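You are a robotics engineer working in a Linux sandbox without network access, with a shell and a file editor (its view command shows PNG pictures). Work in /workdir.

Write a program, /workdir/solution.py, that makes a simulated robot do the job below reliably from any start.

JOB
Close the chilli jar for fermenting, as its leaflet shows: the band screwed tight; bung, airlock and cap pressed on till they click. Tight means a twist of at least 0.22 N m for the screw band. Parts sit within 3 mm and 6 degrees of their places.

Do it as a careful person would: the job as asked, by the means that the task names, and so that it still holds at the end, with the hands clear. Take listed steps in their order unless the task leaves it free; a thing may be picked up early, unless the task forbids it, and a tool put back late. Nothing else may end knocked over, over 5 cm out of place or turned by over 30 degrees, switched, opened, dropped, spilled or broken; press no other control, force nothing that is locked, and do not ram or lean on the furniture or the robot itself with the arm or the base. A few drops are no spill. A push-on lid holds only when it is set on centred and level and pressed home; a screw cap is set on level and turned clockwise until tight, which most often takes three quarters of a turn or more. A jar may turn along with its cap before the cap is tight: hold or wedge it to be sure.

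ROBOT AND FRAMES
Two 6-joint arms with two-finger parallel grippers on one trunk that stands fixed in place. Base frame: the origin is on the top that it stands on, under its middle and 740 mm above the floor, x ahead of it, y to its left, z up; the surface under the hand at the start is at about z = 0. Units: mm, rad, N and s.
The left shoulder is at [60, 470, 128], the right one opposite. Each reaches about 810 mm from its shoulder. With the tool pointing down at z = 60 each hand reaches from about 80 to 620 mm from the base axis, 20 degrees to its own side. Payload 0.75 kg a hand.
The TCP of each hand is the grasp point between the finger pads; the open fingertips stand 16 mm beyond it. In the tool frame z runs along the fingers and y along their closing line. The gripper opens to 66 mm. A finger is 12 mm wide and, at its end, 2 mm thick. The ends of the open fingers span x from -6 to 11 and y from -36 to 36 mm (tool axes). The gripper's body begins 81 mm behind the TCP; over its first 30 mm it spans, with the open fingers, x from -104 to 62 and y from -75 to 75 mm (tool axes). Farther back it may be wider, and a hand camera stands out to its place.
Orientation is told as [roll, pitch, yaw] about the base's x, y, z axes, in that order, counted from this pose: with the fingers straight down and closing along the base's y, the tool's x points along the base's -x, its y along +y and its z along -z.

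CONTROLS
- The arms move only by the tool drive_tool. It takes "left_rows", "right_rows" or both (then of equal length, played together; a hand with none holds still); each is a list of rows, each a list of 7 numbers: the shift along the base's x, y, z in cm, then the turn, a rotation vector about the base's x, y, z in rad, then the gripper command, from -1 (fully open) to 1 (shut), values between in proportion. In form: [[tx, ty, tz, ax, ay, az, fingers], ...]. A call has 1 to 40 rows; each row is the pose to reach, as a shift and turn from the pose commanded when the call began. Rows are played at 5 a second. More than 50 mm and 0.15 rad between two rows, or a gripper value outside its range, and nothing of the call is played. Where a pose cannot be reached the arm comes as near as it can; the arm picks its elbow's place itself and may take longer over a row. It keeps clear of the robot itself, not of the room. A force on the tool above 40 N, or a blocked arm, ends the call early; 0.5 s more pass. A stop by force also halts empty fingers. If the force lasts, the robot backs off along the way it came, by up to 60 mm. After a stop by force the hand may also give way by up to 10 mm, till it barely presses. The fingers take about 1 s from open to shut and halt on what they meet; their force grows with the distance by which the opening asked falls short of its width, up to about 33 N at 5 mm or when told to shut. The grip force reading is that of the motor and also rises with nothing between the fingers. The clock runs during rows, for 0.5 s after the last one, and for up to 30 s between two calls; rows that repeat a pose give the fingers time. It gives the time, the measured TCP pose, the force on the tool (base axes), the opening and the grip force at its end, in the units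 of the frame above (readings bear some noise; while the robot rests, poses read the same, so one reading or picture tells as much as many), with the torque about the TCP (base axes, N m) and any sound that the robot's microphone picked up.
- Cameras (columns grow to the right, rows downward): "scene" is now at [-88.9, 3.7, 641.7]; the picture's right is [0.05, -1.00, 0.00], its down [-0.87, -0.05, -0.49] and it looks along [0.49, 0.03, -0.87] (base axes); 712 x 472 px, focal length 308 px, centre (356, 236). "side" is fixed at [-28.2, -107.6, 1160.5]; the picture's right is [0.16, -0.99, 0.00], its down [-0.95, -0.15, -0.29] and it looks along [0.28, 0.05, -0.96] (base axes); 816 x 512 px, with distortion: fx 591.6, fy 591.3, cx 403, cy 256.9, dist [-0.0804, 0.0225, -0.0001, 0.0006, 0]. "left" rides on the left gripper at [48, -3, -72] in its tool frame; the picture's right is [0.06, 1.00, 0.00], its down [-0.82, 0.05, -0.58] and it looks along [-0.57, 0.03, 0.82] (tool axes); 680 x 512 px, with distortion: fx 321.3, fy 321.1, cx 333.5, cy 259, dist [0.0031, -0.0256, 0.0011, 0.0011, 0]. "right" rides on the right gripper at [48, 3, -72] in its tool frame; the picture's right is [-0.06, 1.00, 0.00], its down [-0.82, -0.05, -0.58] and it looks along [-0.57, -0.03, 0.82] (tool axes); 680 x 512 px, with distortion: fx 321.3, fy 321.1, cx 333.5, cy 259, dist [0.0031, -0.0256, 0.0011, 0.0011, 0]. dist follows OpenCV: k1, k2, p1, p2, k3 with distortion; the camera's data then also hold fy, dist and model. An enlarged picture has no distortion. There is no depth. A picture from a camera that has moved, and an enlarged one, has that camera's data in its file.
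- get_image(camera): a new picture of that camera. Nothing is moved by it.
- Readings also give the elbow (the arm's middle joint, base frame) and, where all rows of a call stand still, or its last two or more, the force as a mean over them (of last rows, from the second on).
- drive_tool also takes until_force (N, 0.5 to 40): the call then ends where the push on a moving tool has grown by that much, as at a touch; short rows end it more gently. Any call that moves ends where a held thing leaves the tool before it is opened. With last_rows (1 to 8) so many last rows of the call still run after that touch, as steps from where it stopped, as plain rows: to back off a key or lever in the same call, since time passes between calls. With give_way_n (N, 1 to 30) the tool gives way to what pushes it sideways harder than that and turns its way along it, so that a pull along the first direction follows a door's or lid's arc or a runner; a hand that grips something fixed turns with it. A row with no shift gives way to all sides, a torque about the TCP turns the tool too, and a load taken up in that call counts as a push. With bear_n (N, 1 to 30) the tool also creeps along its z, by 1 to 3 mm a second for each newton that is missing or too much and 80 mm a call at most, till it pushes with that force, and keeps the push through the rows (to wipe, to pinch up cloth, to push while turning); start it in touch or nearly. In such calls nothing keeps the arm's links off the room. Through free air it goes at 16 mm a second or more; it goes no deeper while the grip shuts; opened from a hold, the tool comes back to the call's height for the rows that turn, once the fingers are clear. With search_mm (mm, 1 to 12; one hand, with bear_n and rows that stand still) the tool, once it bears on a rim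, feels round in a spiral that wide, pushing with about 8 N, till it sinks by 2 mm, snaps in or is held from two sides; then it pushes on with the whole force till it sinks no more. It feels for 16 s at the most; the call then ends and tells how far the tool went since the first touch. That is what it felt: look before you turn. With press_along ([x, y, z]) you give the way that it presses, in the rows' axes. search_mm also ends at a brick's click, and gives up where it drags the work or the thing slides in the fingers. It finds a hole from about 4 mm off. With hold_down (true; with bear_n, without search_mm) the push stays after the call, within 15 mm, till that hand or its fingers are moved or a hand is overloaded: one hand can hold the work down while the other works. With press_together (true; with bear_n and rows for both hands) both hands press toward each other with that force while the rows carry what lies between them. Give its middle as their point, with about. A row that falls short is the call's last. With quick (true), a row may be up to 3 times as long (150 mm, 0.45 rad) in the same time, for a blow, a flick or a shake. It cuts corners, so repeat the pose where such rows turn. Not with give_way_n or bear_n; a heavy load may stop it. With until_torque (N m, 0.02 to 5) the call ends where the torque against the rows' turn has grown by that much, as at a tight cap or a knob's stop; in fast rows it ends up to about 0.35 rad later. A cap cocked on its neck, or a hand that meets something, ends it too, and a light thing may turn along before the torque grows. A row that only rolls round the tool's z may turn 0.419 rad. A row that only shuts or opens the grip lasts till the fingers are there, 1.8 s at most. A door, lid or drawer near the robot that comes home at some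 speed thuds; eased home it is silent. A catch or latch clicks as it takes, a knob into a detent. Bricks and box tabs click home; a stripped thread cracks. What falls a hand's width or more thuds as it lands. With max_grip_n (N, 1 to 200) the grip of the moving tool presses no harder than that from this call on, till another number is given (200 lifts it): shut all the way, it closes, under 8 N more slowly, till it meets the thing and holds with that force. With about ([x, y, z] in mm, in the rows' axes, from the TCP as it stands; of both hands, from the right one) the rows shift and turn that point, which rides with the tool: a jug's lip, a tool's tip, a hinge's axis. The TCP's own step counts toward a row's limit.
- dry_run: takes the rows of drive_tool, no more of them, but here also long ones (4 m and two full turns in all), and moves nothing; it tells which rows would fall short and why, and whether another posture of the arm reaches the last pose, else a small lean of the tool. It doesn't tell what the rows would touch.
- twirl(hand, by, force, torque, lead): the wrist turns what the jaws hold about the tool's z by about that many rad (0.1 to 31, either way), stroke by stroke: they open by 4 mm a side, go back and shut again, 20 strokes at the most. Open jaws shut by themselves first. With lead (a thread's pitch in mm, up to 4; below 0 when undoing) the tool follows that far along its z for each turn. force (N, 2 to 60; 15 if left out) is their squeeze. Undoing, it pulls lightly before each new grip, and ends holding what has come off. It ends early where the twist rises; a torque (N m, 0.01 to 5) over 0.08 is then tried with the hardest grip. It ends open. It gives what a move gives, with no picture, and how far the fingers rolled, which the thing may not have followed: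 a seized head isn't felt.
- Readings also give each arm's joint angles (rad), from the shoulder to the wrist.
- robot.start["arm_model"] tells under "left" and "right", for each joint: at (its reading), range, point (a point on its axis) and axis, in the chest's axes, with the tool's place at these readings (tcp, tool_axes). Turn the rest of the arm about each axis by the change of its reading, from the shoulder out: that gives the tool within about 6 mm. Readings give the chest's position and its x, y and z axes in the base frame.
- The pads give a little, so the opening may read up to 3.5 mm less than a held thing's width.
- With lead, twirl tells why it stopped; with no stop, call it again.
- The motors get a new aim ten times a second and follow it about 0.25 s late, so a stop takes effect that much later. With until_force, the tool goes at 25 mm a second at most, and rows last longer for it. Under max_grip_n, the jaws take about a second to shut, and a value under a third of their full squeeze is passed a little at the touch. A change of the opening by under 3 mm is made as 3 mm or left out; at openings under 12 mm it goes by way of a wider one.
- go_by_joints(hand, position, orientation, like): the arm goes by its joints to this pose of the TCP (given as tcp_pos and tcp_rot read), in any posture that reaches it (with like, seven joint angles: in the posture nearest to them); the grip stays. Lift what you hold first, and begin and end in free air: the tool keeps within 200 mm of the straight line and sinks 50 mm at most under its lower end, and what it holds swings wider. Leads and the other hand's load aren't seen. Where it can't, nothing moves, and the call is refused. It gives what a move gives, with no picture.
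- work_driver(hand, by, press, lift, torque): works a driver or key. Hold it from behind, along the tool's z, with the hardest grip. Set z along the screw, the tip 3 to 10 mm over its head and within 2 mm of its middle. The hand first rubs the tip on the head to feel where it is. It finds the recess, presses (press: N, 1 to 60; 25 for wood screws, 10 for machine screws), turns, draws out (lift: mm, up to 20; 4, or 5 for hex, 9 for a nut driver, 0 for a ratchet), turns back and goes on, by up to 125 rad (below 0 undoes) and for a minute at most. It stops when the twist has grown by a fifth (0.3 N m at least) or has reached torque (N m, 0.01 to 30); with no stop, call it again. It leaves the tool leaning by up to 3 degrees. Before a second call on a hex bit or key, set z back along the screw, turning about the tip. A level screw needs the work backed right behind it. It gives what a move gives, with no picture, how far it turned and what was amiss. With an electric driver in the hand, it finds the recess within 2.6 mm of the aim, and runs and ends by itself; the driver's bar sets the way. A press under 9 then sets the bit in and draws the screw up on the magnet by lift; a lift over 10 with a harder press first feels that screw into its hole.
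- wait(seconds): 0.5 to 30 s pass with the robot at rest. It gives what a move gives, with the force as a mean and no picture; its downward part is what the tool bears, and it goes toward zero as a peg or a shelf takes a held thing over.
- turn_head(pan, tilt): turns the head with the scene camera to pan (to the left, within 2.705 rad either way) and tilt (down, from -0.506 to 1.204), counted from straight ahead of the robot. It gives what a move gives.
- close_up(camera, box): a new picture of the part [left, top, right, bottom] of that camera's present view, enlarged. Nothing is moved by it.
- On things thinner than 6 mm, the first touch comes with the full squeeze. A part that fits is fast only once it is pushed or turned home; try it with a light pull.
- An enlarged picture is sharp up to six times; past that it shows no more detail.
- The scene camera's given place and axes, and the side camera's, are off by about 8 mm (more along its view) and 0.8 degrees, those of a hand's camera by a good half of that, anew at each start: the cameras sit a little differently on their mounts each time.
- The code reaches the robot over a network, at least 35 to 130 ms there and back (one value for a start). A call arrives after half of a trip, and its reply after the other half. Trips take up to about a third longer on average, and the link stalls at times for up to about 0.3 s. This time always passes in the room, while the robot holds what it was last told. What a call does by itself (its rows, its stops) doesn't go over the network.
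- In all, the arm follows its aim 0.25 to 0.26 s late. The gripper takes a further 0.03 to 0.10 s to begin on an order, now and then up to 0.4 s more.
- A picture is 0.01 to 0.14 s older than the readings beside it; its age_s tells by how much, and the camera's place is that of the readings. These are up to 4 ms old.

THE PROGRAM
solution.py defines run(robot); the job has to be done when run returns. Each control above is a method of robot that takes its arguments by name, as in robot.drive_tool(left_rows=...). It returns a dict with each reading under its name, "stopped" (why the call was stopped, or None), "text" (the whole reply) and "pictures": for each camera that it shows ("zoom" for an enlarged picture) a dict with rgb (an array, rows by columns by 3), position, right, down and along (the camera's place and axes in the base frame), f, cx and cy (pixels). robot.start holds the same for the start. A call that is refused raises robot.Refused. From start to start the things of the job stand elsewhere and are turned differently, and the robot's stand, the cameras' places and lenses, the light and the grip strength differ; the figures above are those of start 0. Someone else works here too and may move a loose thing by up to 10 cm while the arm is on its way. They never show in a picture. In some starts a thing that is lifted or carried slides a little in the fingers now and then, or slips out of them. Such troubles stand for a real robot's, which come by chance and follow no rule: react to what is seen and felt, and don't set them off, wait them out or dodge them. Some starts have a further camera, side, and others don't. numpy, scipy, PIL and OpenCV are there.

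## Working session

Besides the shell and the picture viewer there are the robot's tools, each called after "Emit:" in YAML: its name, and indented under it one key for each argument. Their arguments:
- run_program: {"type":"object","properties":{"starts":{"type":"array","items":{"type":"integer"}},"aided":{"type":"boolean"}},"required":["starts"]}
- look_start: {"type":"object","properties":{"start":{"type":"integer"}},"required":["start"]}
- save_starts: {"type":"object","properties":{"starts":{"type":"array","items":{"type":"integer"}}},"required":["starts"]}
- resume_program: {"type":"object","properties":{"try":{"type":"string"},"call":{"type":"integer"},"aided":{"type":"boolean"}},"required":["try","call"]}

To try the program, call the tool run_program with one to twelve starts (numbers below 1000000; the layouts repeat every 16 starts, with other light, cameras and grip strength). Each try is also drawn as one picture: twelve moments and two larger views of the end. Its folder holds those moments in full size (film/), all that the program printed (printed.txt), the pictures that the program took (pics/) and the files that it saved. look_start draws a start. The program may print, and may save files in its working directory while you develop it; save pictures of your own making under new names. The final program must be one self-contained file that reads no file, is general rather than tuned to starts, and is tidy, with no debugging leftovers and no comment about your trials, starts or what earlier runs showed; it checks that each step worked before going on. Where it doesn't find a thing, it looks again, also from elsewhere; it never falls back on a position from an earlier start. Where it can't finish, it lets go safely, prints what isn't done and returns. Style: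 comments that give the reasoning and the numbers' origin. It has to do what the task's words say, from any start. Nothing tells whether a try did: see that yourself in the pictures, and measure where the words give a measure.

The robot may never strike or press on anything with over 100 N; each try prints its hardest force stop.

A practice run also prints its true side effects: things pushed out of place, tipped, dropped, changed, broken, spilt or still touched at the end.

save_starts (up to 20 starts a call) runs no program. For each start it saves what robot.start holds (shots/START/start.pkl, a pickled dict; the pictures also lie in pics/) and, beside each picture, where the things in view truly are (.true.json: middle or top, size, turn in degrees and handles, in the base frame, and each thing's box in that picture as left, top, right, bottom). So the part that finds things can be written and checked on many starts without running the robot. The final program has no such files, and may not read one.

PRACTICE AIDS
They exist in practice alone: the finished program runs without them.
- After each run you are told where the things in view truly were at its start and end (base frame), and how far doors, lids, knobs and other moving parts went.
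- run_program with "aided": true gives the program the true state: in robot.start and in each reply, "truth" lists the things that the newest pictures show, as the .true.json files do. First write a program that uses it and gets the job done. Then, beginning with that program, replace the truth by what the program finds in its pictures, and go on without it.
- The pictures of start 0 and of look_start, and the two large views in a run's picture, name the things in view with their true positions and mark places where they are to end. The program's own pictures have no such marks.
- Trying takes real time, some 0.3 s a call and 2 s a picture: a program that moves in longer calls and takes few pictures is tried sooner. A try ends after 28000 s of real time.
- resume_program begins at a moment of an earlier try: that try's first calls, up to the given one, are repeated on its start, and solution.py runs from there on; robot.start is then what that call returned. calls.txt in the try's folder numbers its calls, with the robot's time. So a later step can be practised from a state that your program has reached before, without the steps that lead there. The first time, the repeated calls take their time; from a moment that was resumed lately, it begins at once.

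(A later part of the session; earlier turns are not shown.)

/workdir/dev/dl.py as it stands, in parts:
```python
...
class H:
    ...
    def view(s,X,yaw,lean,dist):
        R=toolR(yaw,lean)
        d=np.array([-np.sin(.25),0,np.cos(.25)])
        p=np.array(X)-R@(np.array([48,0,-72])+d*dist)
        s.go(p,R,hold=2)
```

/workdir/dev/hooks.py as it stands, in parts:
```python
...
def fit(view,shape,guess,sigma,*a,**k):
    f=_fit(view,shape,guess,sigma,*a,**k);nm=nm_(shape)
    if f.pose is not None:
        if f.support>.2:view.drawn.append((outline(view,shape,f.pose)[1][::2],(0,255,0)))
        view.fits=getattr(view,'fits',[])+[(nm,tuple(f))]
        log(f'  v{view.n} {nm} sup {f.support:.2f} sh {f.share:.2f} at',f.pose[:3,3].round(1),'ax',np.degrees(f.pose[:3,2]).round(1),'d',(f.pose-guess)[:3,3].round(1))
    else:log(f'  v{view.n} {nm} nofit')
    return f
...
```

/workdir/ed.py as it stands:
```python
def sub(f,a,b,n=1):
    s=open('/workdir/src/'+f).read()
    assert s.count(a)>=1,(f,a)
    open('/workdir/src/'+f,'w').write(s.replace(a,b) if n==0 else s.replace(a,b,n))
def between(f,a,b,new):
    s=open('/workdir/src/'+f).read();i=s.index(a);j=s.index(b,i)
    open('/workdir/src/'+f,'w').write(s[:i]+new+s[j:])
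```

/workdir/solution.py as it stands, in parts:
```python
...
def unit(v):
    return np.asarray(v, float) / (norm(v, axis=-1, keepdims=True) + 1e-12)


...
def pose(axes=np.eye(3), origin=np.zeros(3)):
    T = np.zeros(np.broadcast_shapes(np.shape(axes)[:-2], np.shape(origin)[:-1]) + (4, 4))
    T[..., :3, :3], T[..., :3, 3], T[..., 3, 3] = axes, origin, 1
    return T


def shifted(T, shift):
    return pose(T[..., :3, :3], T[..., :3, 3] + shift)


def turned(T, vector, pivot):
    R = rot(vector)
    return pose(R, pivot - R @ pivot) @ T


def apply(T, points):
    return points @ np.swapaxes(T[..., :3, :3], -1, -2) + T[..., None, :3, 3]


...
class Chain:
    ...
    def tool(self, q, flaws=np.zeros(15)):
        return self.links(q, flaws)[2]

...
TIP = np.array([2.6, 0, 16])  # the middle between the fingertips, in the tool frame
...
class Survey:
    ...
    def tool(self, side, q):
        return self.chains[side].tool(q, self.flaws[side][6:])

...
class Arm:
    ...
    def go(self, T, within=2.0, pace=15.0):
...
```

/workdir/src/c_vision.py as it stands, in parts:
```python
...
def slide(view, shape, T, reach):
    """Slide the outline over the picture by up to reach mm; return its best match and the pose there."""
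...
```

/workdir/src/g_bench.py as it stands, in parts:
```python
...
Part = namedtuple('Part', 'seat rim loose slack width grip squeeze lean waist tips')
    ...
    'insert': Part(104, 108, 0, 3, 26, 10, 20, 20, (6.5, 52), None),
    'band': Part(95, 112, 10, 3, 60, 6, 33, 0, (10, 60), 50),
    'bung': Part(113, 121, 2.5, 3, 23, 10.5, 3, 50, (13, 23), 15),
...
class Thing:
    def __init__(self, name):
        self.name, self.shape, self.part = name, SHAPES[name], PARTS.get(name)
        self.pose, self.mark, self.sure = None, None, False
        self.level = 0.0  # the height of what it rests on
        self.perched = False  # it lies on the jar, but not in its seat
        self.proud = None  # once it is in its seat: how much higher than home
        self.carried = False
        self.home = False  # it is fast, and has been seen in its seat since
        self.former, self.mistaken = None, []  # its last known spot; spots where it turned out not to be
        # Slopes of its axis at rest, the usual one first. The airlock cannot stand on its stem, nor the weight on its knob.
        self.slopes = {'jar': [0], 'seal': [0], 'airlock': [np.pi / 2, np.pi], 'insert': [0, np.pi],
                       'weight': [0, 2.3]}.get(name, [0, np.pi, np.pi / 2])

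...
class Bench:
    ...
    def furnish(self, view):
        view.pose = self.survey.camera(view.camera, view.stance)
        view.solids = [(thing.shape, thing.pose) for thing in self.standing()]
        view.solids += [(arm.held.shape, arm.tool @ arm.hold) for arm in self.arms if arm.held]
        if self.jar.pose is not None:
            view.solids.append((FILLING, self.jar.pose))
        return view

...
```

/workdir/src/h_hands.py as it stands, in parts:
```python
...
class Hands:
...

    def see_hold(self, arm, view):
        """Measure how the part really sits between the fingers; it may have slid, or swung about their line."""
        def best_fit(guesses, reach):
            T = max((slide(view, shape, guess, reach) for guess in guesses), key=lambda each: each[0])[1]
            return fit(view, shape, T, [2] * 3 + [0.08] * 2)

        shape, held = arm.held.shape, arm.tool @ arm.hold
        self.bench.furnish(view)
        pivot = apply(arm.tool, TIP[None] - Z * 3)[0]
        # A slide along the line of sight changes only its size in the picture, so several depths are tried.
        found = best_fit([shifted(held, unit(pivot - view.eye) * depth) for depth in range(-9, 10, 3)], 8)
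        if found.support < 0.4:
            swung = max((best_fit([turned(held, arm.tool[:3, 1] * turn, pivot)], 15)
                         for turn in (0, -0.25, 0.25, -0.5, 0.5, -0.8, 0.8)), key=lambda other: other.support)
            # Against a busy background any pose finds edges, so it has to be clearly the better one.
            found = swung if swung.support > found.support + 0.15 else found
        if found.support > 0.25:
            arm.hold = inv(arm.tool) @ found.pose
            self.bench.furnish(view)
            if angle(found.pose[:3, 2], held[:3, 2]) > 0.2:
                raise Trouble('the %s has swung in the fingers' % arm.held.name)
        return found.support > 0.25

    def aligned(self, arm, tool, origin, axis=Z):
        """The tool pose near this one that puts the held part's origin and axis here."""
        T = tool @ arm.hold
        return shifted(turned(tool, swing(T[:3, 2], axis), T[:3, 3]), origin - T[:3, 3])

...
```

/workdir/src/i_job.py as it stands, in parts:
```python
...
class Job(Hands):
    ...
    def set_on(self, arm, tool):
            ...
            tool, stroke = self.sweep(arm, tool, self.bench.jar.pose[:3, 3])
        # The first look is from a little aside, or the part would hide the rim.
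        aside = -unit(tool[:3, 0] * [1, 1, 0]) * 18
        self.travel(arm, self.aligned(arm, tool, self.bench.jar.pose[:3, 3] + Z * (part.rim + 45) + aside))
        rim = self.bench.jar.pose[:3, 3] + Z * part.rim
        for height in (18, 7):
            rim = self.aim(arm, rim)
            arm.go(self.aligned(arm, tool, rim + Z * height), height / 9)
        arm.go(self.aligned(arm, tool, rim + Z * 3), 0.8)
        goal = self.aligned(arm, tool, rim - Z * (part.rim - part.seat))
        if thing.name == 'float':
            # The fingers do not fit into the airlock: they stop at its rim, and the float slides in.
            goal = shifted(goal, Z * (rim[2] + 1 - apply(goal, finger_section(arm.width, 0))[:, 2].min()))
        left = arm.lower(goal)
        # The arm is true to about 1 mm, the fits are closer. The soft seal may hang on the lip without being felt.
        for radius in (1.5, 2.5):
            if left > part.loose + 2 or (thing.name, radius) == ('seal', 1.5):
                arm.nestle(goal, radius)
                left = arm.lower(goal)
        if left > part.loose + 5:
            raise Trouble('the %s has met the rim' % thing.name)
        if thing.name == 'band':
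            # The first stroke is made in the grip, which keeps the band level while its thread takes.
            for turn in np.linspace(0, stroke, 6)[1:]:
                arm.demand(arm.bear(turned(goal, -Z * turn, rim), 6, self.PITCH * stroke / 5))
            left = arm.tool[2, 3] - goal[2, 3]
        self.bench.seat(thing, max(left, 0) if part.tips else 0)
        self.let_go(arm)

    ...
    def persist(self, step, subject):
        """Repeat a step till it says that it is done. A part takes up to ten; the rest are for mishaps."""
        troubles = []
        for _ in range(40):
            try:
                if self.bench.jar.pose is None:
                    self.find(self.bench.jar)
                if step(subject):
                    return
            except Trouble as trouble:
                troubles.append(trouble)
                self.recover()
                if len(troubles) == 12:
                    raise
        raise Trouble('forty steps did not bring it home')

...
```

```bash
cd /workdir; cat src/c_vision.py; cat dev/h3.py; echo ------; cat dev/h7.py; cat ed.py
```

```text
# ---------------------------------------------------------------- seeing a part's edges

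class View:
    """An undistorted picture, with the best known pose of its camera."""

    def __init__(self, picture, camera, stance):
        self.camera, self.stance = camera, stance  # stance: the joint angles, or the head camera's pose
        self.f = picture['f']
        self.centre = np.array([picture['cx'], picture['cy']]) - 0.5  # cx, cy count from a pixel's corner
        self.rgb = picture['rgb']
        if picture.get('dist') is not None:
            ideal = np.array([[self.f, 0, self.centre[0]], [0, self.f, self.centre[1]], [0, 0, 1]])
            real = ideal.copy()
            real[1, 1] = picture.get('fy', self.f)
            self.rgb = cv2.undistort(self.rgb, real, np.array(picture['dist'], float), None, ideal)
        self.size = np.array(self.rgb.shape[1::-1])
        self.image = cv2.GaussianBlur(self.rgb.astype(np.float32), (0, 0), 0.7)
        self.pose = camera_pose(picture)
        self.blocked = np.zeros(self.rgb.shape[:2], np.uint8)  # pixels that the robot covers
        self.solids = []  # (shape, pose) of the parts that may stand in the way
        self.fields, self.tints = {}, {}

    @property
    def eye(self):
        return self.pose[:3, 3]

    def project(self, points):
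        local = (points - self.eye) @ self.pose[:3, :3]
        return self.centre + self.f * local[..., :2] / np.maximum(local[..., 2:], 1)

    def ray(self, pixels):
        plane = (pixels - self.centre) / self.f
        return np.concatenate([plane, np.ones_like(plane[..., :1])], -1) @ self.pose[:3, :3].T

    def on_level(self, pixels, height):
        ray = self.ray(pixels)
        return self.eye + ray * (height - self.eye[2]) / np.minimum(ray[..., 2:], -1e-3)

    def scale(self, point):
        """Pixels per mm at this point."""
        return self.f / max((point - self.eye) @ self.pose[:3, 2], 1)

    def shows(self, points, owner):
        """Which of these points of a shape are in the picture, and behind nothing but that shape."""
        pixels = self.project(points)
        seen = ((pixels > 4) & (pixels < self.size - 5)).all(-1)
        column, row = np.clip(np.round(pixels), 0, self.size - 1).astype(int).T
        seen &= self.blocked[row, column] == 0
        for shape, T in self.solids:
            if shape not in owner.members and seen.any():
                back = inv(T)
                seen[seen] = ~shape.hides(apply(back, points[seen]), apply(back, self.eye[None])[0])
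        return seen

    def contrast(self, pixels, normals, half):
        """The colour step across each edge sample, at offsets of -half .. half pixels."""
        line = pixels[:, None] + np.arange(-half - 1, half + 2)[:, None] * normals[:, None]
        strip = 0
        for side in (-2, 0, 2):
            at = (line + side * normals[:, None, ::-1] * [1, -1]).astype(np.float32)
            strip = strip + cv2.remap(self.image, at[..., 0], at[..., 1], cv2.INTER_LINEAR,
                                      borderMode=cv2.BORDER_REPLICATE)
        return norm(strip[:, 2:] - strip[:, :-2], axis=-1) / 3

    def field(self, blur):
        """Edge directions as (cos 2a, sin 2a), faded where the step is under some 8 grey levels."""
        if blur not in self.fields:
            smooth = cv2.GaussianBlur(self.image, (0, 0), blur)
            gx, gy = cv2.Sobel(smooth, -1, 1, 0) / 4, cv2.Sobel(smooth, -1, 0, 1) / 4
            power = (gx * gx + gy * gy).sum(-1) + (12 / blur) ** 2
            self.fields[blur] = np.stack([(gx * gx - gy * gy).sum(-1), 2 * (gx * gy).sum(-1)]) / power
        return self.fields[blur]

    def tint(self, colour):
        """How well each pixel has this colour (0 .. 1), judged against the grey mat around it."""
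        if not self.tints:
            free = self.blocked == 0
            image = self.image + 4
            dull = np.ptp(image, axis=2) / image.max(2)
            grey = np.median(image[free & (dull <= np.median(dull[free]))], axis=0)
            hue, saturation, value = cv2.split(cv2.cvtColor(image / grey, cv2.COLOR_RGB2HSV))
            # The mat's own brightness varies with sun and shade: take its median over 130 mm.
            shrink = min(31 / (130 * self.scale(self.on_level(self.size / 2, 0))), 1)
            small = cv2.resize(np.where(free, value, 1), None, fx=shrink, fy=shrink, interpolation=cv2.INTER_AREA)
            mat = cv2.medianBlur(np.clip(small * 80, 1, 255).astype(np.uint8), 31)
            light = value / cv2.resize(mat.astype(np.float32) / 80, value.shape[::-1])
            for name, (middle, width, least) in HUES.items():
                off = np.abs((hue - middle + 180) % 360 - 180)
                self.tints[name] = ramp(off, width + 5, width - 3) * ramp(saturation, least - 0.08, least + 0.08)
            self.tints['wood'] *= ramp(light, 0.6, 0.9)
            self.tints['white'] = ramp(light, 1.03, 1.35) * ramp(saturation, 0.4, 0.28)
            self.tints['black'] = ramp(light, 0.9, 0.35) * ramp(saturation * light, 0.3, 0.2)
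            self.tints['mat'] = ramp(np.abs(np.log(light)), 0.5, 0.3) * ramp(saturation, 0.35, 0.25)
        return self.tints[colour]

    def tint_at(self, colour, points):
        column, row = np.clip(np.round(self.project(points)), 0, self.size - 1).astype(int).T
        return self.tint(colour)[row, column]


# Hue and its half width in degrees, and the least saturation, as measured on the parts.
HUES = {'red': (0, 12, 0.33), 'orange': (16, 10, 0.38), 'wood': (31, 13, 0.22), 'yellow': (51, 9, 0.25),
        'blue': (225, 20, 0.35)}


def ramp(value, zero, one):
    return np.clip((value - zero) / (one - zero), 0, 1)


def camera_pose(picture):
    axes = np.stack([picture['right'], picture['down'], picture['along']], 1)
    return pose(Rotation.from_matrix(axes).as_matrix(), np.array(picture['position'], float))


def outline(view, shape, T):
    """The shape's visible edge samples at pose T: own coordinates, pixels and normals in the picture."""
    points, tangents = shape.edges(apply(inv(T), view.eye[None])[0])
    seen = view.shows(apply(T, points), shape)
    points, tangents = points[seen], tangents[seen]
    pixels = view.project(apply(T, points))
    along = unit(view.project(apply(T, points + 0.01 * tangents)) - pixels)
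    return points, pixels, along[:, ::-1] * [-1, 1]


def in_view(view, shape, T):
    """The share of the shape's outline that the view shows."""
    return view.shows(apply(T, shape.edges(apply(inv(T), view.eye[None])[0])[0]), shape).mean()


def slide(view, shape, T, reach):
    """Slide the outline over the picture by up to reach mm; return its best match and the pose there."""
    _, pixels, normals = outline(view, shape, T)
    if len(pixels) < 20:
        return -1.0, T
    scale = view.scale(T[:3, 3])
    n = int(reach * scale) + 1
    field = np.pad(view.field(max(1.5, round(scale / 2))), ((0, 0), (n, n), (n, n)))
    every = len(pixels) // 150 + 1
    match = 0
    for (x, y), (a, b) in zip(np.round(pixels[::every]).astype(int), normals[::every].astype(np.float32)):
        window = field[:, y:y + 2 * n + 1, x:x + 2 * n + 1]
        match = match + window[0] * (a * a - b * b) + window[1] * (2 * a * b)
    y, x = np.unravel_index(match.argmax(), match.shape)
    middle = apply(T, shape.middle[None])[0]
    there = view.eye + view.ray(view.project(middle) + [x - n, y - n]) * view.f / view.scale(middle)
    return match.max() / len(pixels[::every]), shifted(T, there - middle)


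def snap(slopes, contrast, stiffness, pull, spread, tries):
    """Find the small motion that lays the most edge samples on edges of the picture.

    slopes: pixels per unit of motion for each sample. The prior pulls toward the motion `pull`.
    Rings that lie close together are easily mistaken for each other, so many first guesses
    are annealed side by side and the best is kept.
    """
    before, at, after = contrast[:, :-2], contrast[:, 1:-1], contrast[:, 2:]
    half = at.shape[1] // 2
    index, sample = np.arange(at.shape[1]), np.arange(len(at))
    peak = (at > before) & (at >= after) & (at > 5)  # 5 grey levels is above the cameras' grain
    offset = index - half + 0.5 * (before - after) / np.minimum(before - 2 * at + after, -1e-6)
    strength = np.where(peak, at / (at + 15), 0)
    below = np.maximum.accumulate(np.where(peak, index, -999), 1)
    above = np.minimum.accumulate(np.where(peak, index, 999)[:, ::-1], 1)[:, ::-1]
    nearest = np.clip(np.where(index - below <= above - index, below, above), 0, 2 * half)
    strength = strength[sample[:, None], nearest]
    offset = np.where(strength > 0, offset[sample[:, None], nearest], 0)

    n = len(stiffness)
    scatter = np.linalg.cholesky(inv(2 * slopes.T @ slopes / len(slopes) / spread ** 2 + stiffness))
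    motion = np.random.default_rng(0).standard_normal((tries, n)) @ scatter.T
    motion[0] = 0
    squares = (slopes[:, :, None] * slopes[:, None, :]).reshape(len(slopes), -1)
    for sigma in [*np.geomspace(max(0.3 * spread, 1.5), 1, 8), 1]:
        shift = motion @ slopes.T
        k = np.clip(np.round(shift).astype(int) + half, 0, 2 * half)
        weight = strength[sample, k] * np.exp(-0.5 * np.minimum(((offset[sample, k] - shift) / sigma) ** 2, 50))
        # Neighbouring samples err alike, so ten of them count as one.
        gain = 0.1 / sigma ** 2
        score = 0.1 * weight.sum(1) - 0.5 * np.einsum('ki,ij,kj->k', motion - pull, stiffness, motion - pull)
        normal = gain * (weight @ squares).reshape(-1, n, n) + stiffness
        motion = np.linalg.solve(normal, (gain * (weight * offset[sample, k]) @ slopes + stiffness @ pull)[..., None])
        motion = motion[..., 0]
    best = score.argmax()
    return motion[best], weight[best].mean(), normal[best]


Fit = namedtuple('Fit', 'pose support sureness share')
NO_FIT = Fit(None, 0.0, None, 0.0)


def fit(view, shape, guess, sigma):
    """Fit the shape's edges, from a guess that is within some 4 mm in the picture.

    sigma is the guess's doubt: along the shape's x, y, z, then about its x, y (and z, if that shows).
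    The Fit holds the pose, the mean edge strength under the outline (0 .. 1), the information
    matrix of the pose in the same terms as sigma, and the share of the outline that is in view.
    """
    n, T = len(sigma), guess
    stiffness = np.diag(1 / np.square(sigma))
    scale = view.scale(apply(T, shape.middle[None])[0])
    for spread, tries in ((max(2 * scale, 2), 120), (max(0.7 * scale, 1), 50), (1, 1)):
        points, pixels, normals = outline(view, shape, T)
        if len(points) < 20:
            return NO_FIT
        motions = [points + 0.01 * e for e in (X, Y, Z)] + [points + 0.01 * np.cross(e / 100, points) for e in (X, Y, Z)]
        slopes = np.stack([((view.project(apply(T, p)) - pixels) * normals).sum(1) for p in motions], 1)
        slopes = (slopes * [100, 100, 100, 1e4, 1e4, 1e4])[:, :n]
        back = inv(T) @ guess
        pull = np.r_[back[:3, 3], rotvec(back[:3, :3])][:n]
        motion, support, sureness = snap(slopes, view.contrast(pixels, normals, int(3 * spread) + 5),
                                         stiffness, pull, spread, tries)
        T = T @ pose(rot(np.r_[motion[3:], 0][:3]), motion[:3])
    return Fit(T, support, sureness, in_view(view, shape, T))


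# ---------------------------------------------------------------- finding a part anywhere

# The table within the arms' reach, as a grid of 2 mm cells.
CELL = 2.0
GRID = np.stack(np.meshgrid(np.arange(-60, 560, CELL), np.arange(-420, 620, CELL), [0], indexing='ij'), -1)[:, :, 0]


def cell(points):
    index = np.round((points[..., :2] - GRID[0, 0, :2]) / CELL).astype(int)
    return tuple(np.moveaxis(np.clip(index, 0, np.array(GRID.shape[:2]) - 1), -1, 0))


def from_above(view, values, height):
    """Values given for each pixel, laid out on the grid as they lie at this height; 0 out of view."""
    pixels = view.project(GRID + Z * height).astype(np.float32)
    return cv2.remap((values * (view.blocked == 0)).astype(np.float32), pixels[..., 0], pixels[..., 1], cv2.INTER_LINEAR)


def blobs(view, shape, area):
    """The places in the area (a mask on the grid) where a patch of the shape's size and colour stands out most."""
    plan = from_above(view, view.tint(shape.colour), max(shape.height * 0.4, 10))
    n = int(0.9 * shape.radius / CELL)
    disc = cv2.getStructuringElement(cv2.MORPH_ELLIPSE, (2 * n + 1, 2 * n + 1)).astype(np.float32)
    if shape.inside[:, :2].std() * np.sqrt(2) > 0.8 * shape.radius:
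        disc = cv2.circle(disc, (n, n), int(0.6 * n), 0, -1)  # a ring
    score = (cv2.filter2D(plan, -1, disc / disc.sum()) - 0.9 * cv2.GaussianBlur(plan, (0, 0), 1.3 * n)) * area
    for _ in range(9 if shape.colour in ('black', 'white') else 5):  # shadows are black, too, and glare is white
        best = np.unravel_index(score.argmax(), score.shape)
        if score[best] < 0.04:
            return
        yield GRID[best]
        score[norm(GRID - GRID[best], axis=-1) < shape.radius + 4] = 0


def agreement(view, shape, T):
    """The outline's pixels, and how well the picture's edges run along it at each (-1 .. 1)."""
    _, pixels, normals = outline(view, shape, T)
    column, row = np.round(pixels).astype(int).T
    cos2, sin2 = view.field(max(1.5, round(view.scale(T[:3, 3]) / 3)))[:, row, column]
    a, b = normals.T
    return pixels, cos2 * (a * a - b * b) + sin2 * 2 * a * b


def likeness(view, shape, T):
    """How well the picture bears out the part at this pose: its edges' directions, and its colour."""
    pixels, edges = agreement(view, shape, T)
    if len(pixels) < 20:
        return 0.0
    # The colour has to end at the outline: it is compared with a hem 4 mm outside.
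    hull = cv2.convexHull(pixels.astype(np.float32))[:, 0]
    hem = np.linspace(hull, np.roll(hull, 1, 0), 4, endpoint=False).reshape(-1, 2)
    length = np.tile(norm(hull - np.roll(hull, 1, 0), axis=1), 4)
    hem += unit(hem - hull.mean(0)) * 4 * view.scale(T[:3, 3])
    column, row = np.clip(np.round(hem), 0, view.size - 1).astype(int).T
    tints = []
    for colour, points in shape.patches(apply(inv(T), view.eye[None])[0]):
        points = apply(T, points)[view.shows(apply(T, points), shape)]
        if len(points) >= 15:
            tints.append(view.tint_at(colour, points).mean() - np.average(view.tint(colour)[row, column], weights=length))
    return edges.mean() * np.clip(0.2 + 1.3 * max(tints, default=0.3), 0.1, 1.0)


def search(view, shape, area, slopes):
    """All plausible finds of the part, resting with its axis at one of these slopes, as (likeness, Fit)."""
    axes = directions(slopes, 24)
    for spot in blobs(view, shape, area):
        tried = [slide(view, shape, shape.resting(axis, spot), max(0.35 * shape.span, 18)) for axis in axes]
        tried.sort(key=lambda each: -each[0])
        for match, T in tried[:4]:
            if match > 0.2 and match > 0.75 * tried[0][0]:
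                depth = 8 + 4 * (view.camera != 'scene')
                found = fit(view, shape, T, [depth] * 3 + [0.15 if abs(T[2, 2]) < 0.9 else 0.02, 0.02])
                if found.share > 0.45:
                    yield likeness(view, shape, found.pose), found


from off import *
def mk(c):
    p=dict(f=c['f'],cx=c['centre'][0]+.5,cy=c['centre'][1]+.5,rgb=c['rgb'],right=c['pose'][:3,0],down=c['pose'][:3,1],along=c['pose'][:3,2],position=c['pose'][:3,3])
    v=View(p,'left',None);v.blocked=np.unpackbits(c['blocked'])[:v.blocked.size].reshape(v.blocked.shape).copy()
    v.solids=[(SHAPES.get(k,FILLING),T) for k,T in c['solids']];return v
def slide2(view,shape,T,reach,barred):
    _, pixels, normals = outline(view, shape, T)
    if len(pixels) < 20:return -1.0, T
    scale = view.scale(T[:3, 3]);n = int(reach * scale) + 1
    field = np.pad(view.field(max(1.5, round(scale / 2))), ((0, 0), (n, n), (n, n)))
    every = len(pixels) // 150 + 1
    steps=np.arange(-n,n+1)/scale;a,b=barred@view.pose[:3,:2]
    match = np.where(np.abs(a*steps+b*steps[:,None])<1.5,0,-np.inf)
    for (x, y), (a, b) in zip(np.round(pixels[::every]).astype(int), normals[::every].astype(np.float32)):
        window = field[:, y:y + 2 * n + 1, x:x + 2 * n + 1]
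        match = match + window[0] * (a * a - b * b) + window[1] * (2 * a * b)
    y, x = np.unravel_index(match.argmax(), match.shape)
    middle = apply(T, shape.middle[None])[0]
    there = view.eye + view.ray(view.project(middle) + [x - n, y - n]) * view.f / view.scale(middle)
    return match.max() / len(pixels[::every]), shifted(T, there - middle)
def old(view,shape,tool,hold):
    def best_fit(guesses, reach):
        T = max((slide(view, shape, guess, reach) for guess in guesses), key=lambda each: each[0])[1]
        return fit(view, shape, T, [2] * 3 + [0.08] * 2)
    held=tool@hold;pivot = apply(tool, TIP[None] - Z * 3)[0]
    found = best_fit([shifted(held, unit(pivot - view.eye) * depth) for depth in range(-9, 10, 3)], 8)
    if found.support < 0.4:
        swung = max((best_fit([turned(held, tool[:3, 1] * turn, pivot)], 15) for turn in (0, -0.25, 0.25, -0.5, 0.5, -0.8, 0.8)), key=lambda other: other.support)
        found = swung if swung.support > found.support + 0.15 else found
    return found
def new(view,shape,tool,hold,sig=(2,.8,2,.04,.08),margin=.05):
    def best_fit(guesses, reach):
        T = max((slide2(view, shape, guess, reach, tool[:3,1]) for guess in guesses), key=lambda each: each[0])[1]
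        return fit(view, shape, T, sig)
    held=tool@hold;pivot = apply(tool, TIP[None] - Z * 3)[0]
    found=fit(view,shape,held,sig)
    slid = best_fit([shifted(held, unit(pivot - view.eye) * depth) for depth in range(-9, 10, 3)], 8)
    if slid.support>found.support+margin:found=slid
    if found.support < 0.4:
        swung = max((best_fit([turned(held, tool[:3, 1] * turn, pivot)], 15) for turn in (0, -0.25, 0.25, -0.5, 0.5, -0.8, 0.8)), key=lambda other: other.support)
        found = swung if swung.support > found.support + 0.15 else found
    return found
def series(C,fn):
    res=[];key=None
    for c in C:
        v=c.get('v') or mk(c)
        if (c['run'],c['c'])!=key:hold=c['hold'];key=(c['run'],c['c'])
        f=fn(v,SHAPES[c['name']],c['tool'],hold)
        if f.support>.25:hold=inv(c['tool'])@f.pose
        res.append((f.support,hold))
    return res
if __name__=='__main__':
    C=pickle.load(open('/workdir/tmp/held_%s.pkl'%sys.argv[1],'rb'))
    A,B=series(C,old),series(C,new);ims=[]
    for k,(c,a,b) in enumerate(zip(C,A,B)):
        d=(a[1]-b[1])[:3,3]
        second=k and C[k-1]['c']==c['c'] and C[k-1]['run']==c['run']
        ja,jb=[(R[k][1]-R[k-1][1])[:3,3] if second else (R[k][1]-c['hold'])[:3,3] for R in (A,B)]
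        if norm(d)>1.2 or second and max(norm(ja),norm(jb))>1.5 or (a[0]>.25)!=(b[0]>.25):
            print(len(ims),c['run'],c['n'],c['name'],'2nd' if second else '1st','old %.2f'%a[0],ja.round(1),'new %.2f'%b[0],jb.round(1))
            v=mk(c);im=v.rgb.copy()
            for R,col in ((a,(255,0,0)),(b,(0,255,0))):
                for p in outline(v,SHAPES[c['name']],c['tool']@R[1])[1][::2]:cv2.circle(im,tuple(np.round(p*8).astype(int)),9,col,-1,cv2.LINE_AA,3)
            cv2.putText(im,str(len(ims)),(175,30),0,1,(255,0,255),2);ims.append(Image.fromarray(im[:400,170:510]))
    mont(ims[:20],5,'/workdir/tmp/a.png') if 0 else None
    W=5;H=(len(ims[:20])+W-1)//W;o=Image.new('RGB',(340*W,400*H))
    for i,im in enumerate(ims[:20]):o.paste(im,(340*(i%W),400*(i//W)))
    o.save('/workdir/tmp/a.png')
------
from h3 import *
from functools import partial
def pen(view,shape,tool,hold,k=.01,sig=(2,.8,2,.04,.08)):
    held=tool@hold;pivot = apply(tool, TIP[None] - Z * 3)[0]
    def best_fit(guesses, reach):
        fits=[fit(view, shape, slide2(view, shape, guess, r, tool[:3,1])[1] if r else guess, sig) for guess,r in zip(guesses,reach)]
        return max(fits,key=lambda f:f.support-k*norm((f.pose-held)[:3,3]) if f.share else -9)
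    found = best_fit([held]+[shifted(held, unit(pivot - view.eye) * depth) for depth in range(-9, 10, 3)], [0]+[8]*7)
    if found.support < 0.4:
        swung = max((best_fit([turned(held, tool[:3, 1] * turn, pivot)], [15]) for turn in (0, -0.25, 0.25, -0.5, 0.5, -0.8, 0.8)), key=lambda other: other.support)
        found = swung if swung.support > found.support + 0.15 else found
    return found
V={'old':old,'p.01':pen,'p.015':partial(pen,k=.015),'p.02':partial(pen,k=.02)}
C=pickle.load(open('/workdir/tmp/held_%s.pkl'%sys.argv[1],'rb'));C=[c for c in C if c['name']==sys.argv[2]]
RR={n:series(C,f) for n,f in V.items()}
for n,R in RR.items():
    d=np.array([(R[k][1]-c['hold'])[:3,3] for k,c in enumerate(C) if k and C[k-1]['c']==c['c'] and C[k-1]['run']==c['run']])
    print(n,'mean',d.mean(0),'sd',d.std(0),'max',np.abs(d).max(0),'unseen',sum(r[0]<=.25 for r in R))
R=RR['p.01'];rng=np.random.default_rng(1);E={k:[] for k in V};E0={k:[] for k in V}
for k,c in enumerate(C):
    nxt=k+1<len(C) and C[k+1]['c']==c['c'] and C[k+1]['run']==c['run']
    if not nxt or R[k+1][0]<.3:continue
    ref=R[k+1][1];v=mk(c)
    for rep in range(3):
        a=rng.uniform(0,6.3);h=shifted(turned(ref,Y*rng.normal()*.04,TIP),rng.uniform(3,8)*np.r_[np.cos(a),0,np.sin(a)]) if rep else c['hold']
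        for name,fn in V.items():
            f=fn(v,SHAPES[c['name']],c['tool'],h)
            (E if rep else E0)[name].append(norm((inv(c['tool'])@f.pose-ref)[:3,3]) if f.support>.25 else -1)
for name in V:
    for lab,e in (('asis',E0[name]),('slip',E[name])):
        e=np.array(e);print(name,lab,len(e),'unseen',(e<0).sum(),'>1.5',(e>1.5).sum(),'>3',(e>3).sum(),'med %.2f'%np.median(e),end=' | ')
    print()
def sub(f,a,b,n=1):
    s=open('/workdir/src/'+f).read()
    assert s.count(a)>=1,(f,a)
    open('/workdir/src/'+f,'w').write(s.replace(a,b) if n==0 else s.replace(a,b,n))
def between(f,a,b,new):
    s=open('/workdir/src/'+f).read();i=s.index(a);j=s.index(b,i)
    open('/workdir/src/'+f,'w').write(s[:i]+new+s[j:])
```

```bash
cd /workdir; cp -r src tmp/src_047; cat > tmp/e.py <<'EOF'
from ed import *
sub('g_bench.py',"'band': Part(95, 112, 10,","'band': Part(95, 112, 5,")
sub('g_bench.py',"""        self.carried = False
""","""        self.carried = False
        self.bias = np.zeros(3)  # how far beside the jar's axis, as it is seen, the part has been felt to belong
""")
sub('i_job.py',"""        arm.go(self.aligned(arm, tool, rim + Z * 3), 0.8)
""","""        rim = rim + thing.bias
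        arm.go(self.aligned(arm, tool, rim + Z * 3), 0.8)
""")
sub('i_job.py',"""        if left > part.loose + 5:
""","""        if left > part.loose + 5:
            if thing.name == 'band':
                # The side that hangs on the seal tips the hand by some 0.3 N m; the next aim is 1 mm that way.
                thing.bias += 4 * np.cross(Z, arm.torque)
""")
sub('c_vision.py',"""def slide(view, shape, T, reach):
    \"\"\"Slide the outline over the picture by up to reach mm; return its best match and the pose there.\"\"\"
""","""def slide(view, shape, T, reach, barred=np.zeros(3)):
    \"\"\"Slide the outline by up to reach mm, but hardly along barred; return its best match and the pose there.\"\"\"
""")
sub('c_vision.py',"""    match = 0
    for (x, y), (a, b) in zip(np.round(pixels[::every])""","""    steps, (across, down) = np.arange(-n, n + 1) / scale, barred @ view.pose[:3, :2]
    match = np.where(np.abs(across * steps + down * steps[:, None]) < 1.5, 0, -np.inf).astype(np.float32)
    for (x, y), (a, b) in zip(np.round(pixels[::every])""")
between('h_hands.py','    def see_hold(','        if found.support > 0.25:','''    def see_hold(self, arm, view):
        """Measure how the part really sits between the fingers; it may have slid across their line, or swung about it."""
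        def refit(guess, reach):
            return fit(view, shape, slide(view, shape, guess, reach, line)[1], [2, 0.8, 2, 0.08, 0.08])

        shape, held, line = arm.held.shape, arm.tool @ arm.hold, arm.tool[:3, 1]
        self.bench.furnish(view)
        pivot = apply(arm.tool, TIP[None] - Z * 3)[0]
        # A slide along the line of sight changes only its size in the picture, so several depths are tried.
        fits = [refit(held, 0), *(refit(shifted(held, unit(pivot - view.eye) * depth), 8) for depth in range(-9, 10, 3))]
        # Against a busy background any pose finds edges, so one far from the last has to be clearly the better.
        found = max(fits, key=lambda each: each.support - 0.015 * norm((each.pose - held)[:3, 3]) if each.share else -1)
        if found.support < 0.4:
            swung = max((refit(turned(held, line * turn, pivot), 15) for turn in (0, -0.25, 0.25, -0.5, 0.5, -0.8, 0.8)),
                        key=lambda each: each.support)
            found = swung if swung.support > found.support + 0.15 else found
''')
sub('i_job.py','A part takes up to ten; the rest are for mishaps.','A part takes five to twenty; the rest are for mishaps.')
sub('i_job.py','for _ in range(40):','for _ in range(50):')
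sub('i_job.py','forty steps','fifty steps')
EOF
PYTHONPATH=. python3 tmp/e.py && python3 build.py dev && python3 -c "import ast;ast.parse(open('solution.py').read())" && diff -r tmp/src_047 src; cat dev/hooks.py | head -80; cat dev/sum.sh
```

```text
diff -r tmp/src_047/c_vision.py src/c_vision.py
130,131c130,131
< def slide(view, shape, T, reach):
<     """Slide the outline over the picture by up to reach mm; return its best match and the pose there."""
---
> def slide(view, shape, T, reach, barred=np.zeros(3)):
>     """Slide the outline by up to reach mm, but hardly along barred; return its best match and the pose there."""
139c139,140
<     match = 0
---
>     steps, (across, down) = np.arange(-n, n + 1) / scale, barred @ view.pose[:3, :2]
>     match = np.where(np.abs(across * steps + down * steps[:, None]) < 1.5, 0, -np.inf).astype(np.float32)
diff -r tmp/src_047/g_bench.py src/g_bench.py
19c19
<     'band': Part(95, 112, 10, 3, 60, 6, 33, 0, (10, 60), 50),
---
>     'band': Part(95, 112, 5, 3, 60, 6, 33, 0, (10, 60), 50),
37a38
>         self.bias = np.zeros(3)  # how far beside the jar's axis, as it is seen, the part has been felt to belong
diff -r tmp/src_047/h_hands.py src/h_hands.py
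238,241c238,240
<         """Measure how the part really sits between the fingers; it may have slid, or swung about their line."""
<         def best_fit(guesses, reach):
<             T = max((slide(view, shape, guess, reach) for guess in guesses), key=lambda each: each[0])[1]
<             return fit(view, shape, T, [2] * 3 + [0.08] * 2)
---
>         """Measure how the part really sits between the fingers; it may have slid across their line, or swung about it."""
>         def refit(guess, reach):
>             return fit(view, shape, slide(view, shape, guess, reach, line)[1], [2, 0.8, 2, 0.08, 0.08])
243c242
<         shape, held = arm.held.shape, arm.tool @ arm.hold
---
>         shape, held, line = arm.held.shape, arm.tool @ arm.hold, arm.tool[:3, 1]
247c246,248
<         found = best_fit([shifted(held, unit(pivot - view.eye) * depth) for depth in range(-9, 10, 3)], 8)
---
>         fits = [refit(held, 0), *(refit(shifted(held, unit(pivot - view.eye) * depth), 8) for depth in range(-9, 10, 3))]
>         # Against a busy background any pose finds edges, so one far from the last has to be clearly the better.
>         found = max(fits, key=lambda each: each.support - 0.015 * norm((each.pose - held)[:3, 3]) if each.share else -1)
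249,251c250,251
<             swung = max((best_fit([turned(held, arm.tool[:3, 1] * turn, pivot)], 15)
<                          for turn in (0, -0.25, 0.25, -0.5, 0.5, -0.8, 0.8)), key=lambda other: other.support)
<             # Against a busy background any pose finds edges, so it has to be clearly the better one.
---
>             swung = max((refit(turned(held, line * turn, pivot), 15) for turn in (0, -0.25, 0.25, -0.5, 0.5, -0.8, 0.8)),
>                         key=lambda each: each.support)
diff -r tmp/src_047/i_job.py src/i_job.py
119a120
>         rim = rim + thing.bias
131a133,135
>             if thing.name == 'band':
>                 # The side that hangs on the seal tips the hand by some 0.3 N m; the next aim is 1 mm that way.
>                 thing.bias += 4 * np.cross(Z, arm.torque)
280c284
<         """Repeat a step till it says that it is done. A part takes up to ten; the rest are for mishaps."""
---
>         """Repeat a step till it says that it is done. A part takes five to twenty; the rest are for mishaps."""
282c286
<         for _ in range(40):
---
>         for _ in range(50):
293c297
<         raise Trouble('forty steps did not bring it home')
---
>         raise Trouble('fifty steps did not bring it home')

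# ================= dev hooks
import os,re,json,pickle,time,traceback,io
from PIL import Image
np.set_printoptions(precision=2,suppress=True,linewidth=220)
START=int(re.search(r'start(\d+)',os.getcwd()).group(1)) if 'start' in os.getcwd() else 0
LOG=open('log.txt','w',buffering=1)
def log(*a):print(*a,file=LOG)
class Spy:
    def __init__(s,r,n=0):s._r=r;s.start=r.start;s.Refused=r.Refused;s.n=n;s.t=r.start['time'];s.last=r.start
    def __getattr__(s,k):
        f=getattr(s._r,k)
        def g(**kw):
            r=f(**kw);s.n+=1;s.t=r.get('time',s.t)
            if 'time' in r:s.last=r
            if k in('drive_tool','twirl','wait'):
                h='left' if 'left_rows' in kw or kw.get('hand')=='left' else 'right'
                rows=kw.get(h+'_rows',[[0]*7]);o={a:b for a,b in kw.items() if 'rows' not in a or a=='last_rows'}
                extra=[l for l in r['text'].split('\n') if 'allow a turn' not in l and not re.match(r'(time|left_|right_|chest|head|left joints|right joints)',l.strip())]
                log(f'  #{s.n} t{s.t:.0f} {h[0]} n{len(rows)}',np.array(rows[-1][:3])*10,o or '','p',r[h+'_tcp_pos'],'F',r[h+'_wrist_force'],'T',r[h+'_torque'],'w',r[h+'_grip_width'],r[h+'_grasp_force'],*extra,*[f'{a}={b}' for a,b in r.items() if not re.match('time|left|right|chest|head|text|pictures|stopped',a)])
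            return r
        return g
_vi=View.__init__
SPY=[None];VIEWS=[]
def _init(self,picture,camera,stance):
    _vi(self,picture,camera,stance);self.n=SPY[0].n if SPY[0] else 0;self.drawn=[];self.picture=picture
    if stance is not None:flush();VIEWS.append(self)
View.__init__=_init
def flush():
    while VIEWS:
        v=VIEWS.pop();im=v.rgb.copy()
        for px,col in v.drawn:
            for p in px:cv2.circle(im,tuple(np.round(p*8).astype(int)),5,col,-1,cv2.LINE_AA,3)
        cv2.drawContours(im,cv2.findContours(v.blocked,cv2.RETR_LIST,cv2.CHAIN_APPROX_SIMPLE)[0],-1,(0,160,255),1)
        cv2.putText(im,str(v.n),(5,22),0,.8,(255,0,255),2)
        os.makedirs('v',exist_ok=True);Image.fromarray(im).save(f'v/{v.n:03d}.jpg',quality=88)
        d=dict(camera=v.camera,stance=v.stance,pose=v.pose,blocked=np.packbits(v.blocked),solids=[(nm_(s),T) for s,T in v.solids],fits=getattr(v,'fits',[]))
        pickle.dump(d,open(f'v/{v.n:03d}.pkl','wb'))
NAMES={id(s):n for n,s in SHAPES.items()}
def nm_(s):return 'jar' if isinstance(s,Stack) else 'fill' if s is FILLING else NAMES.get(id(s),'fingers')
_fit=fit
def fit(view,shape,guess,sigma,*a,**k):
    f=_fit(view,shape,guess,sigma,*a,**k);nm=nm_(shape)
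    if f.pose is not None:
        if f.support>.2:view.drawn.append((outline(view,shape,f.pose)[1][::2],(0,255,0)))
        view.fits=getattr(view,'fits',[])+[(nm,tuple(f))]
        log(f'  v{view.n} {nm} sup {f.support:.2f} sh {f.share:.2f} at',f.pose[:3,3].round(1),'ax',np.degrees(f.pose[:3,2]).round(1),'d',(f.pose-guess)[:3,3].round(1))
    else:log(f'  v{view.n} {nm} nofit')
    return f
class _P(pickle.Pickler):
    def persistent_id(s,o):
        if isinstance(o,Spy):return ('robot',)
        if isinstance(o,Stack):return ('stack',[(NAMES[id(a)],float(b)) for a,b in o.layers[1:]])
        if isinstance(o,Lathe):return ('shape',NAMES[id(o)])
        if isinstance(o,type) and o.__name__ in('Job','Bench','Arm','Thing','Survey','Chain','Grasp','Part','Fit'):return ('cls',o.__name__)
class _AnyPart(tuple):
    def __new__(c,*a):return tuple.__new__(c,a)
class _U(pickle.Unpickler):
    def persistent_load(s,p):return SPY[0] if p[0]=='robot' else SHAPES[p[1]] if p[0]=='shape' else Stack([(SHAPES[a],b) for a,b in p[1]]) if p[0]=='stack' else _AnyPart if p[1]=='Part' else globals()[p[1]]
def save(name,job,**more):
    _P(open(f'ck_{name}.pkl','wb')).dump((SPY[0].n,SPY[0].start,job,more));log('CHECKPOINT',name,'call',SPY[0].n)
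def restore(robot,path):
    SPY[0]=Spy(robot);n,start,job,more=_U(open('/workdir/runs/'+path,'rb')).load();SPY[0].n=n;SPY[0].start=start
    for t in job.bench.things.values():t.part=PARTS.get(t.name)
    for t in job.bench.things.values():vars(t).setdefault('carried',False)
    for a in job.arms:vars(a).setdefault('fumbles',0);vars(a).setdefault('mishaps',[])
    vars(job).setdefault('twists',[]);vars(job).setdefault('tilt',np.zeros(3));job.bench.restack();JOB[0]=job
    return job,more
def truth0():
    t=json.load(open(f'/workdir/shots/{START%16}/pics/000_scene.true.json'));return {x['name']:x for x in next(v for v in t.values() if isinstance(v,list))}
LONG={'jar':'chilli jar','weight':'stoneware weight','seal':'rubber seal','insert':'lid insert','band':'screw band','bung':'rubber bung','airlock':'airlock','float':'airlock float','cap':'airlock cap'}

_tr=Trouble.__init__
def _ti(self,*a):Exception.__init__(self,*a);log('TROUBLE',*a)
Trouble.__init__=_ti
def state(job):
    for t in job.bench.things.values():log('   ',t.name,None if t.pose is None else (t.pose[:3,3].round(1),t.pose[:3,2].round(2)),t.level,t.sure,t.proud,t.home)

JOB=[None];STEP=[0]
def _wrap(cls,name,before=None,after=None):
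#!/bin/bash
# usage: sum.sh RUN  (twist, clicks and troubles of each try)
for d in /workdir/runs/$1_*; do echo -n "$(basename $d): "; grep -a "^twist" $d/log.txt | awk '{print $3}' | sort -n | awk '{v[NR]=$1} END{printf "twist n%d med %.2f top %.2f %.2f; ",NR,v[int((NR+1)/2)],v[NR-1],v[NR]}'; awk '/^STEP/{n=$2} /heard=.*snap|heard=.*click/{c[n]++} /^press/{v[n]=sprintf("%sN %.1f",$2,$3)} END{for(k in c)printf "%s x%d %s; ",k,c[k],v[k]}' $d/log.txt; grep -a -o "heard=.*" $d/log.txt | grep -v "snap\|None" | sort | uniq -c | tr -s ' ' | tr '\n' ' '; echo; done
```

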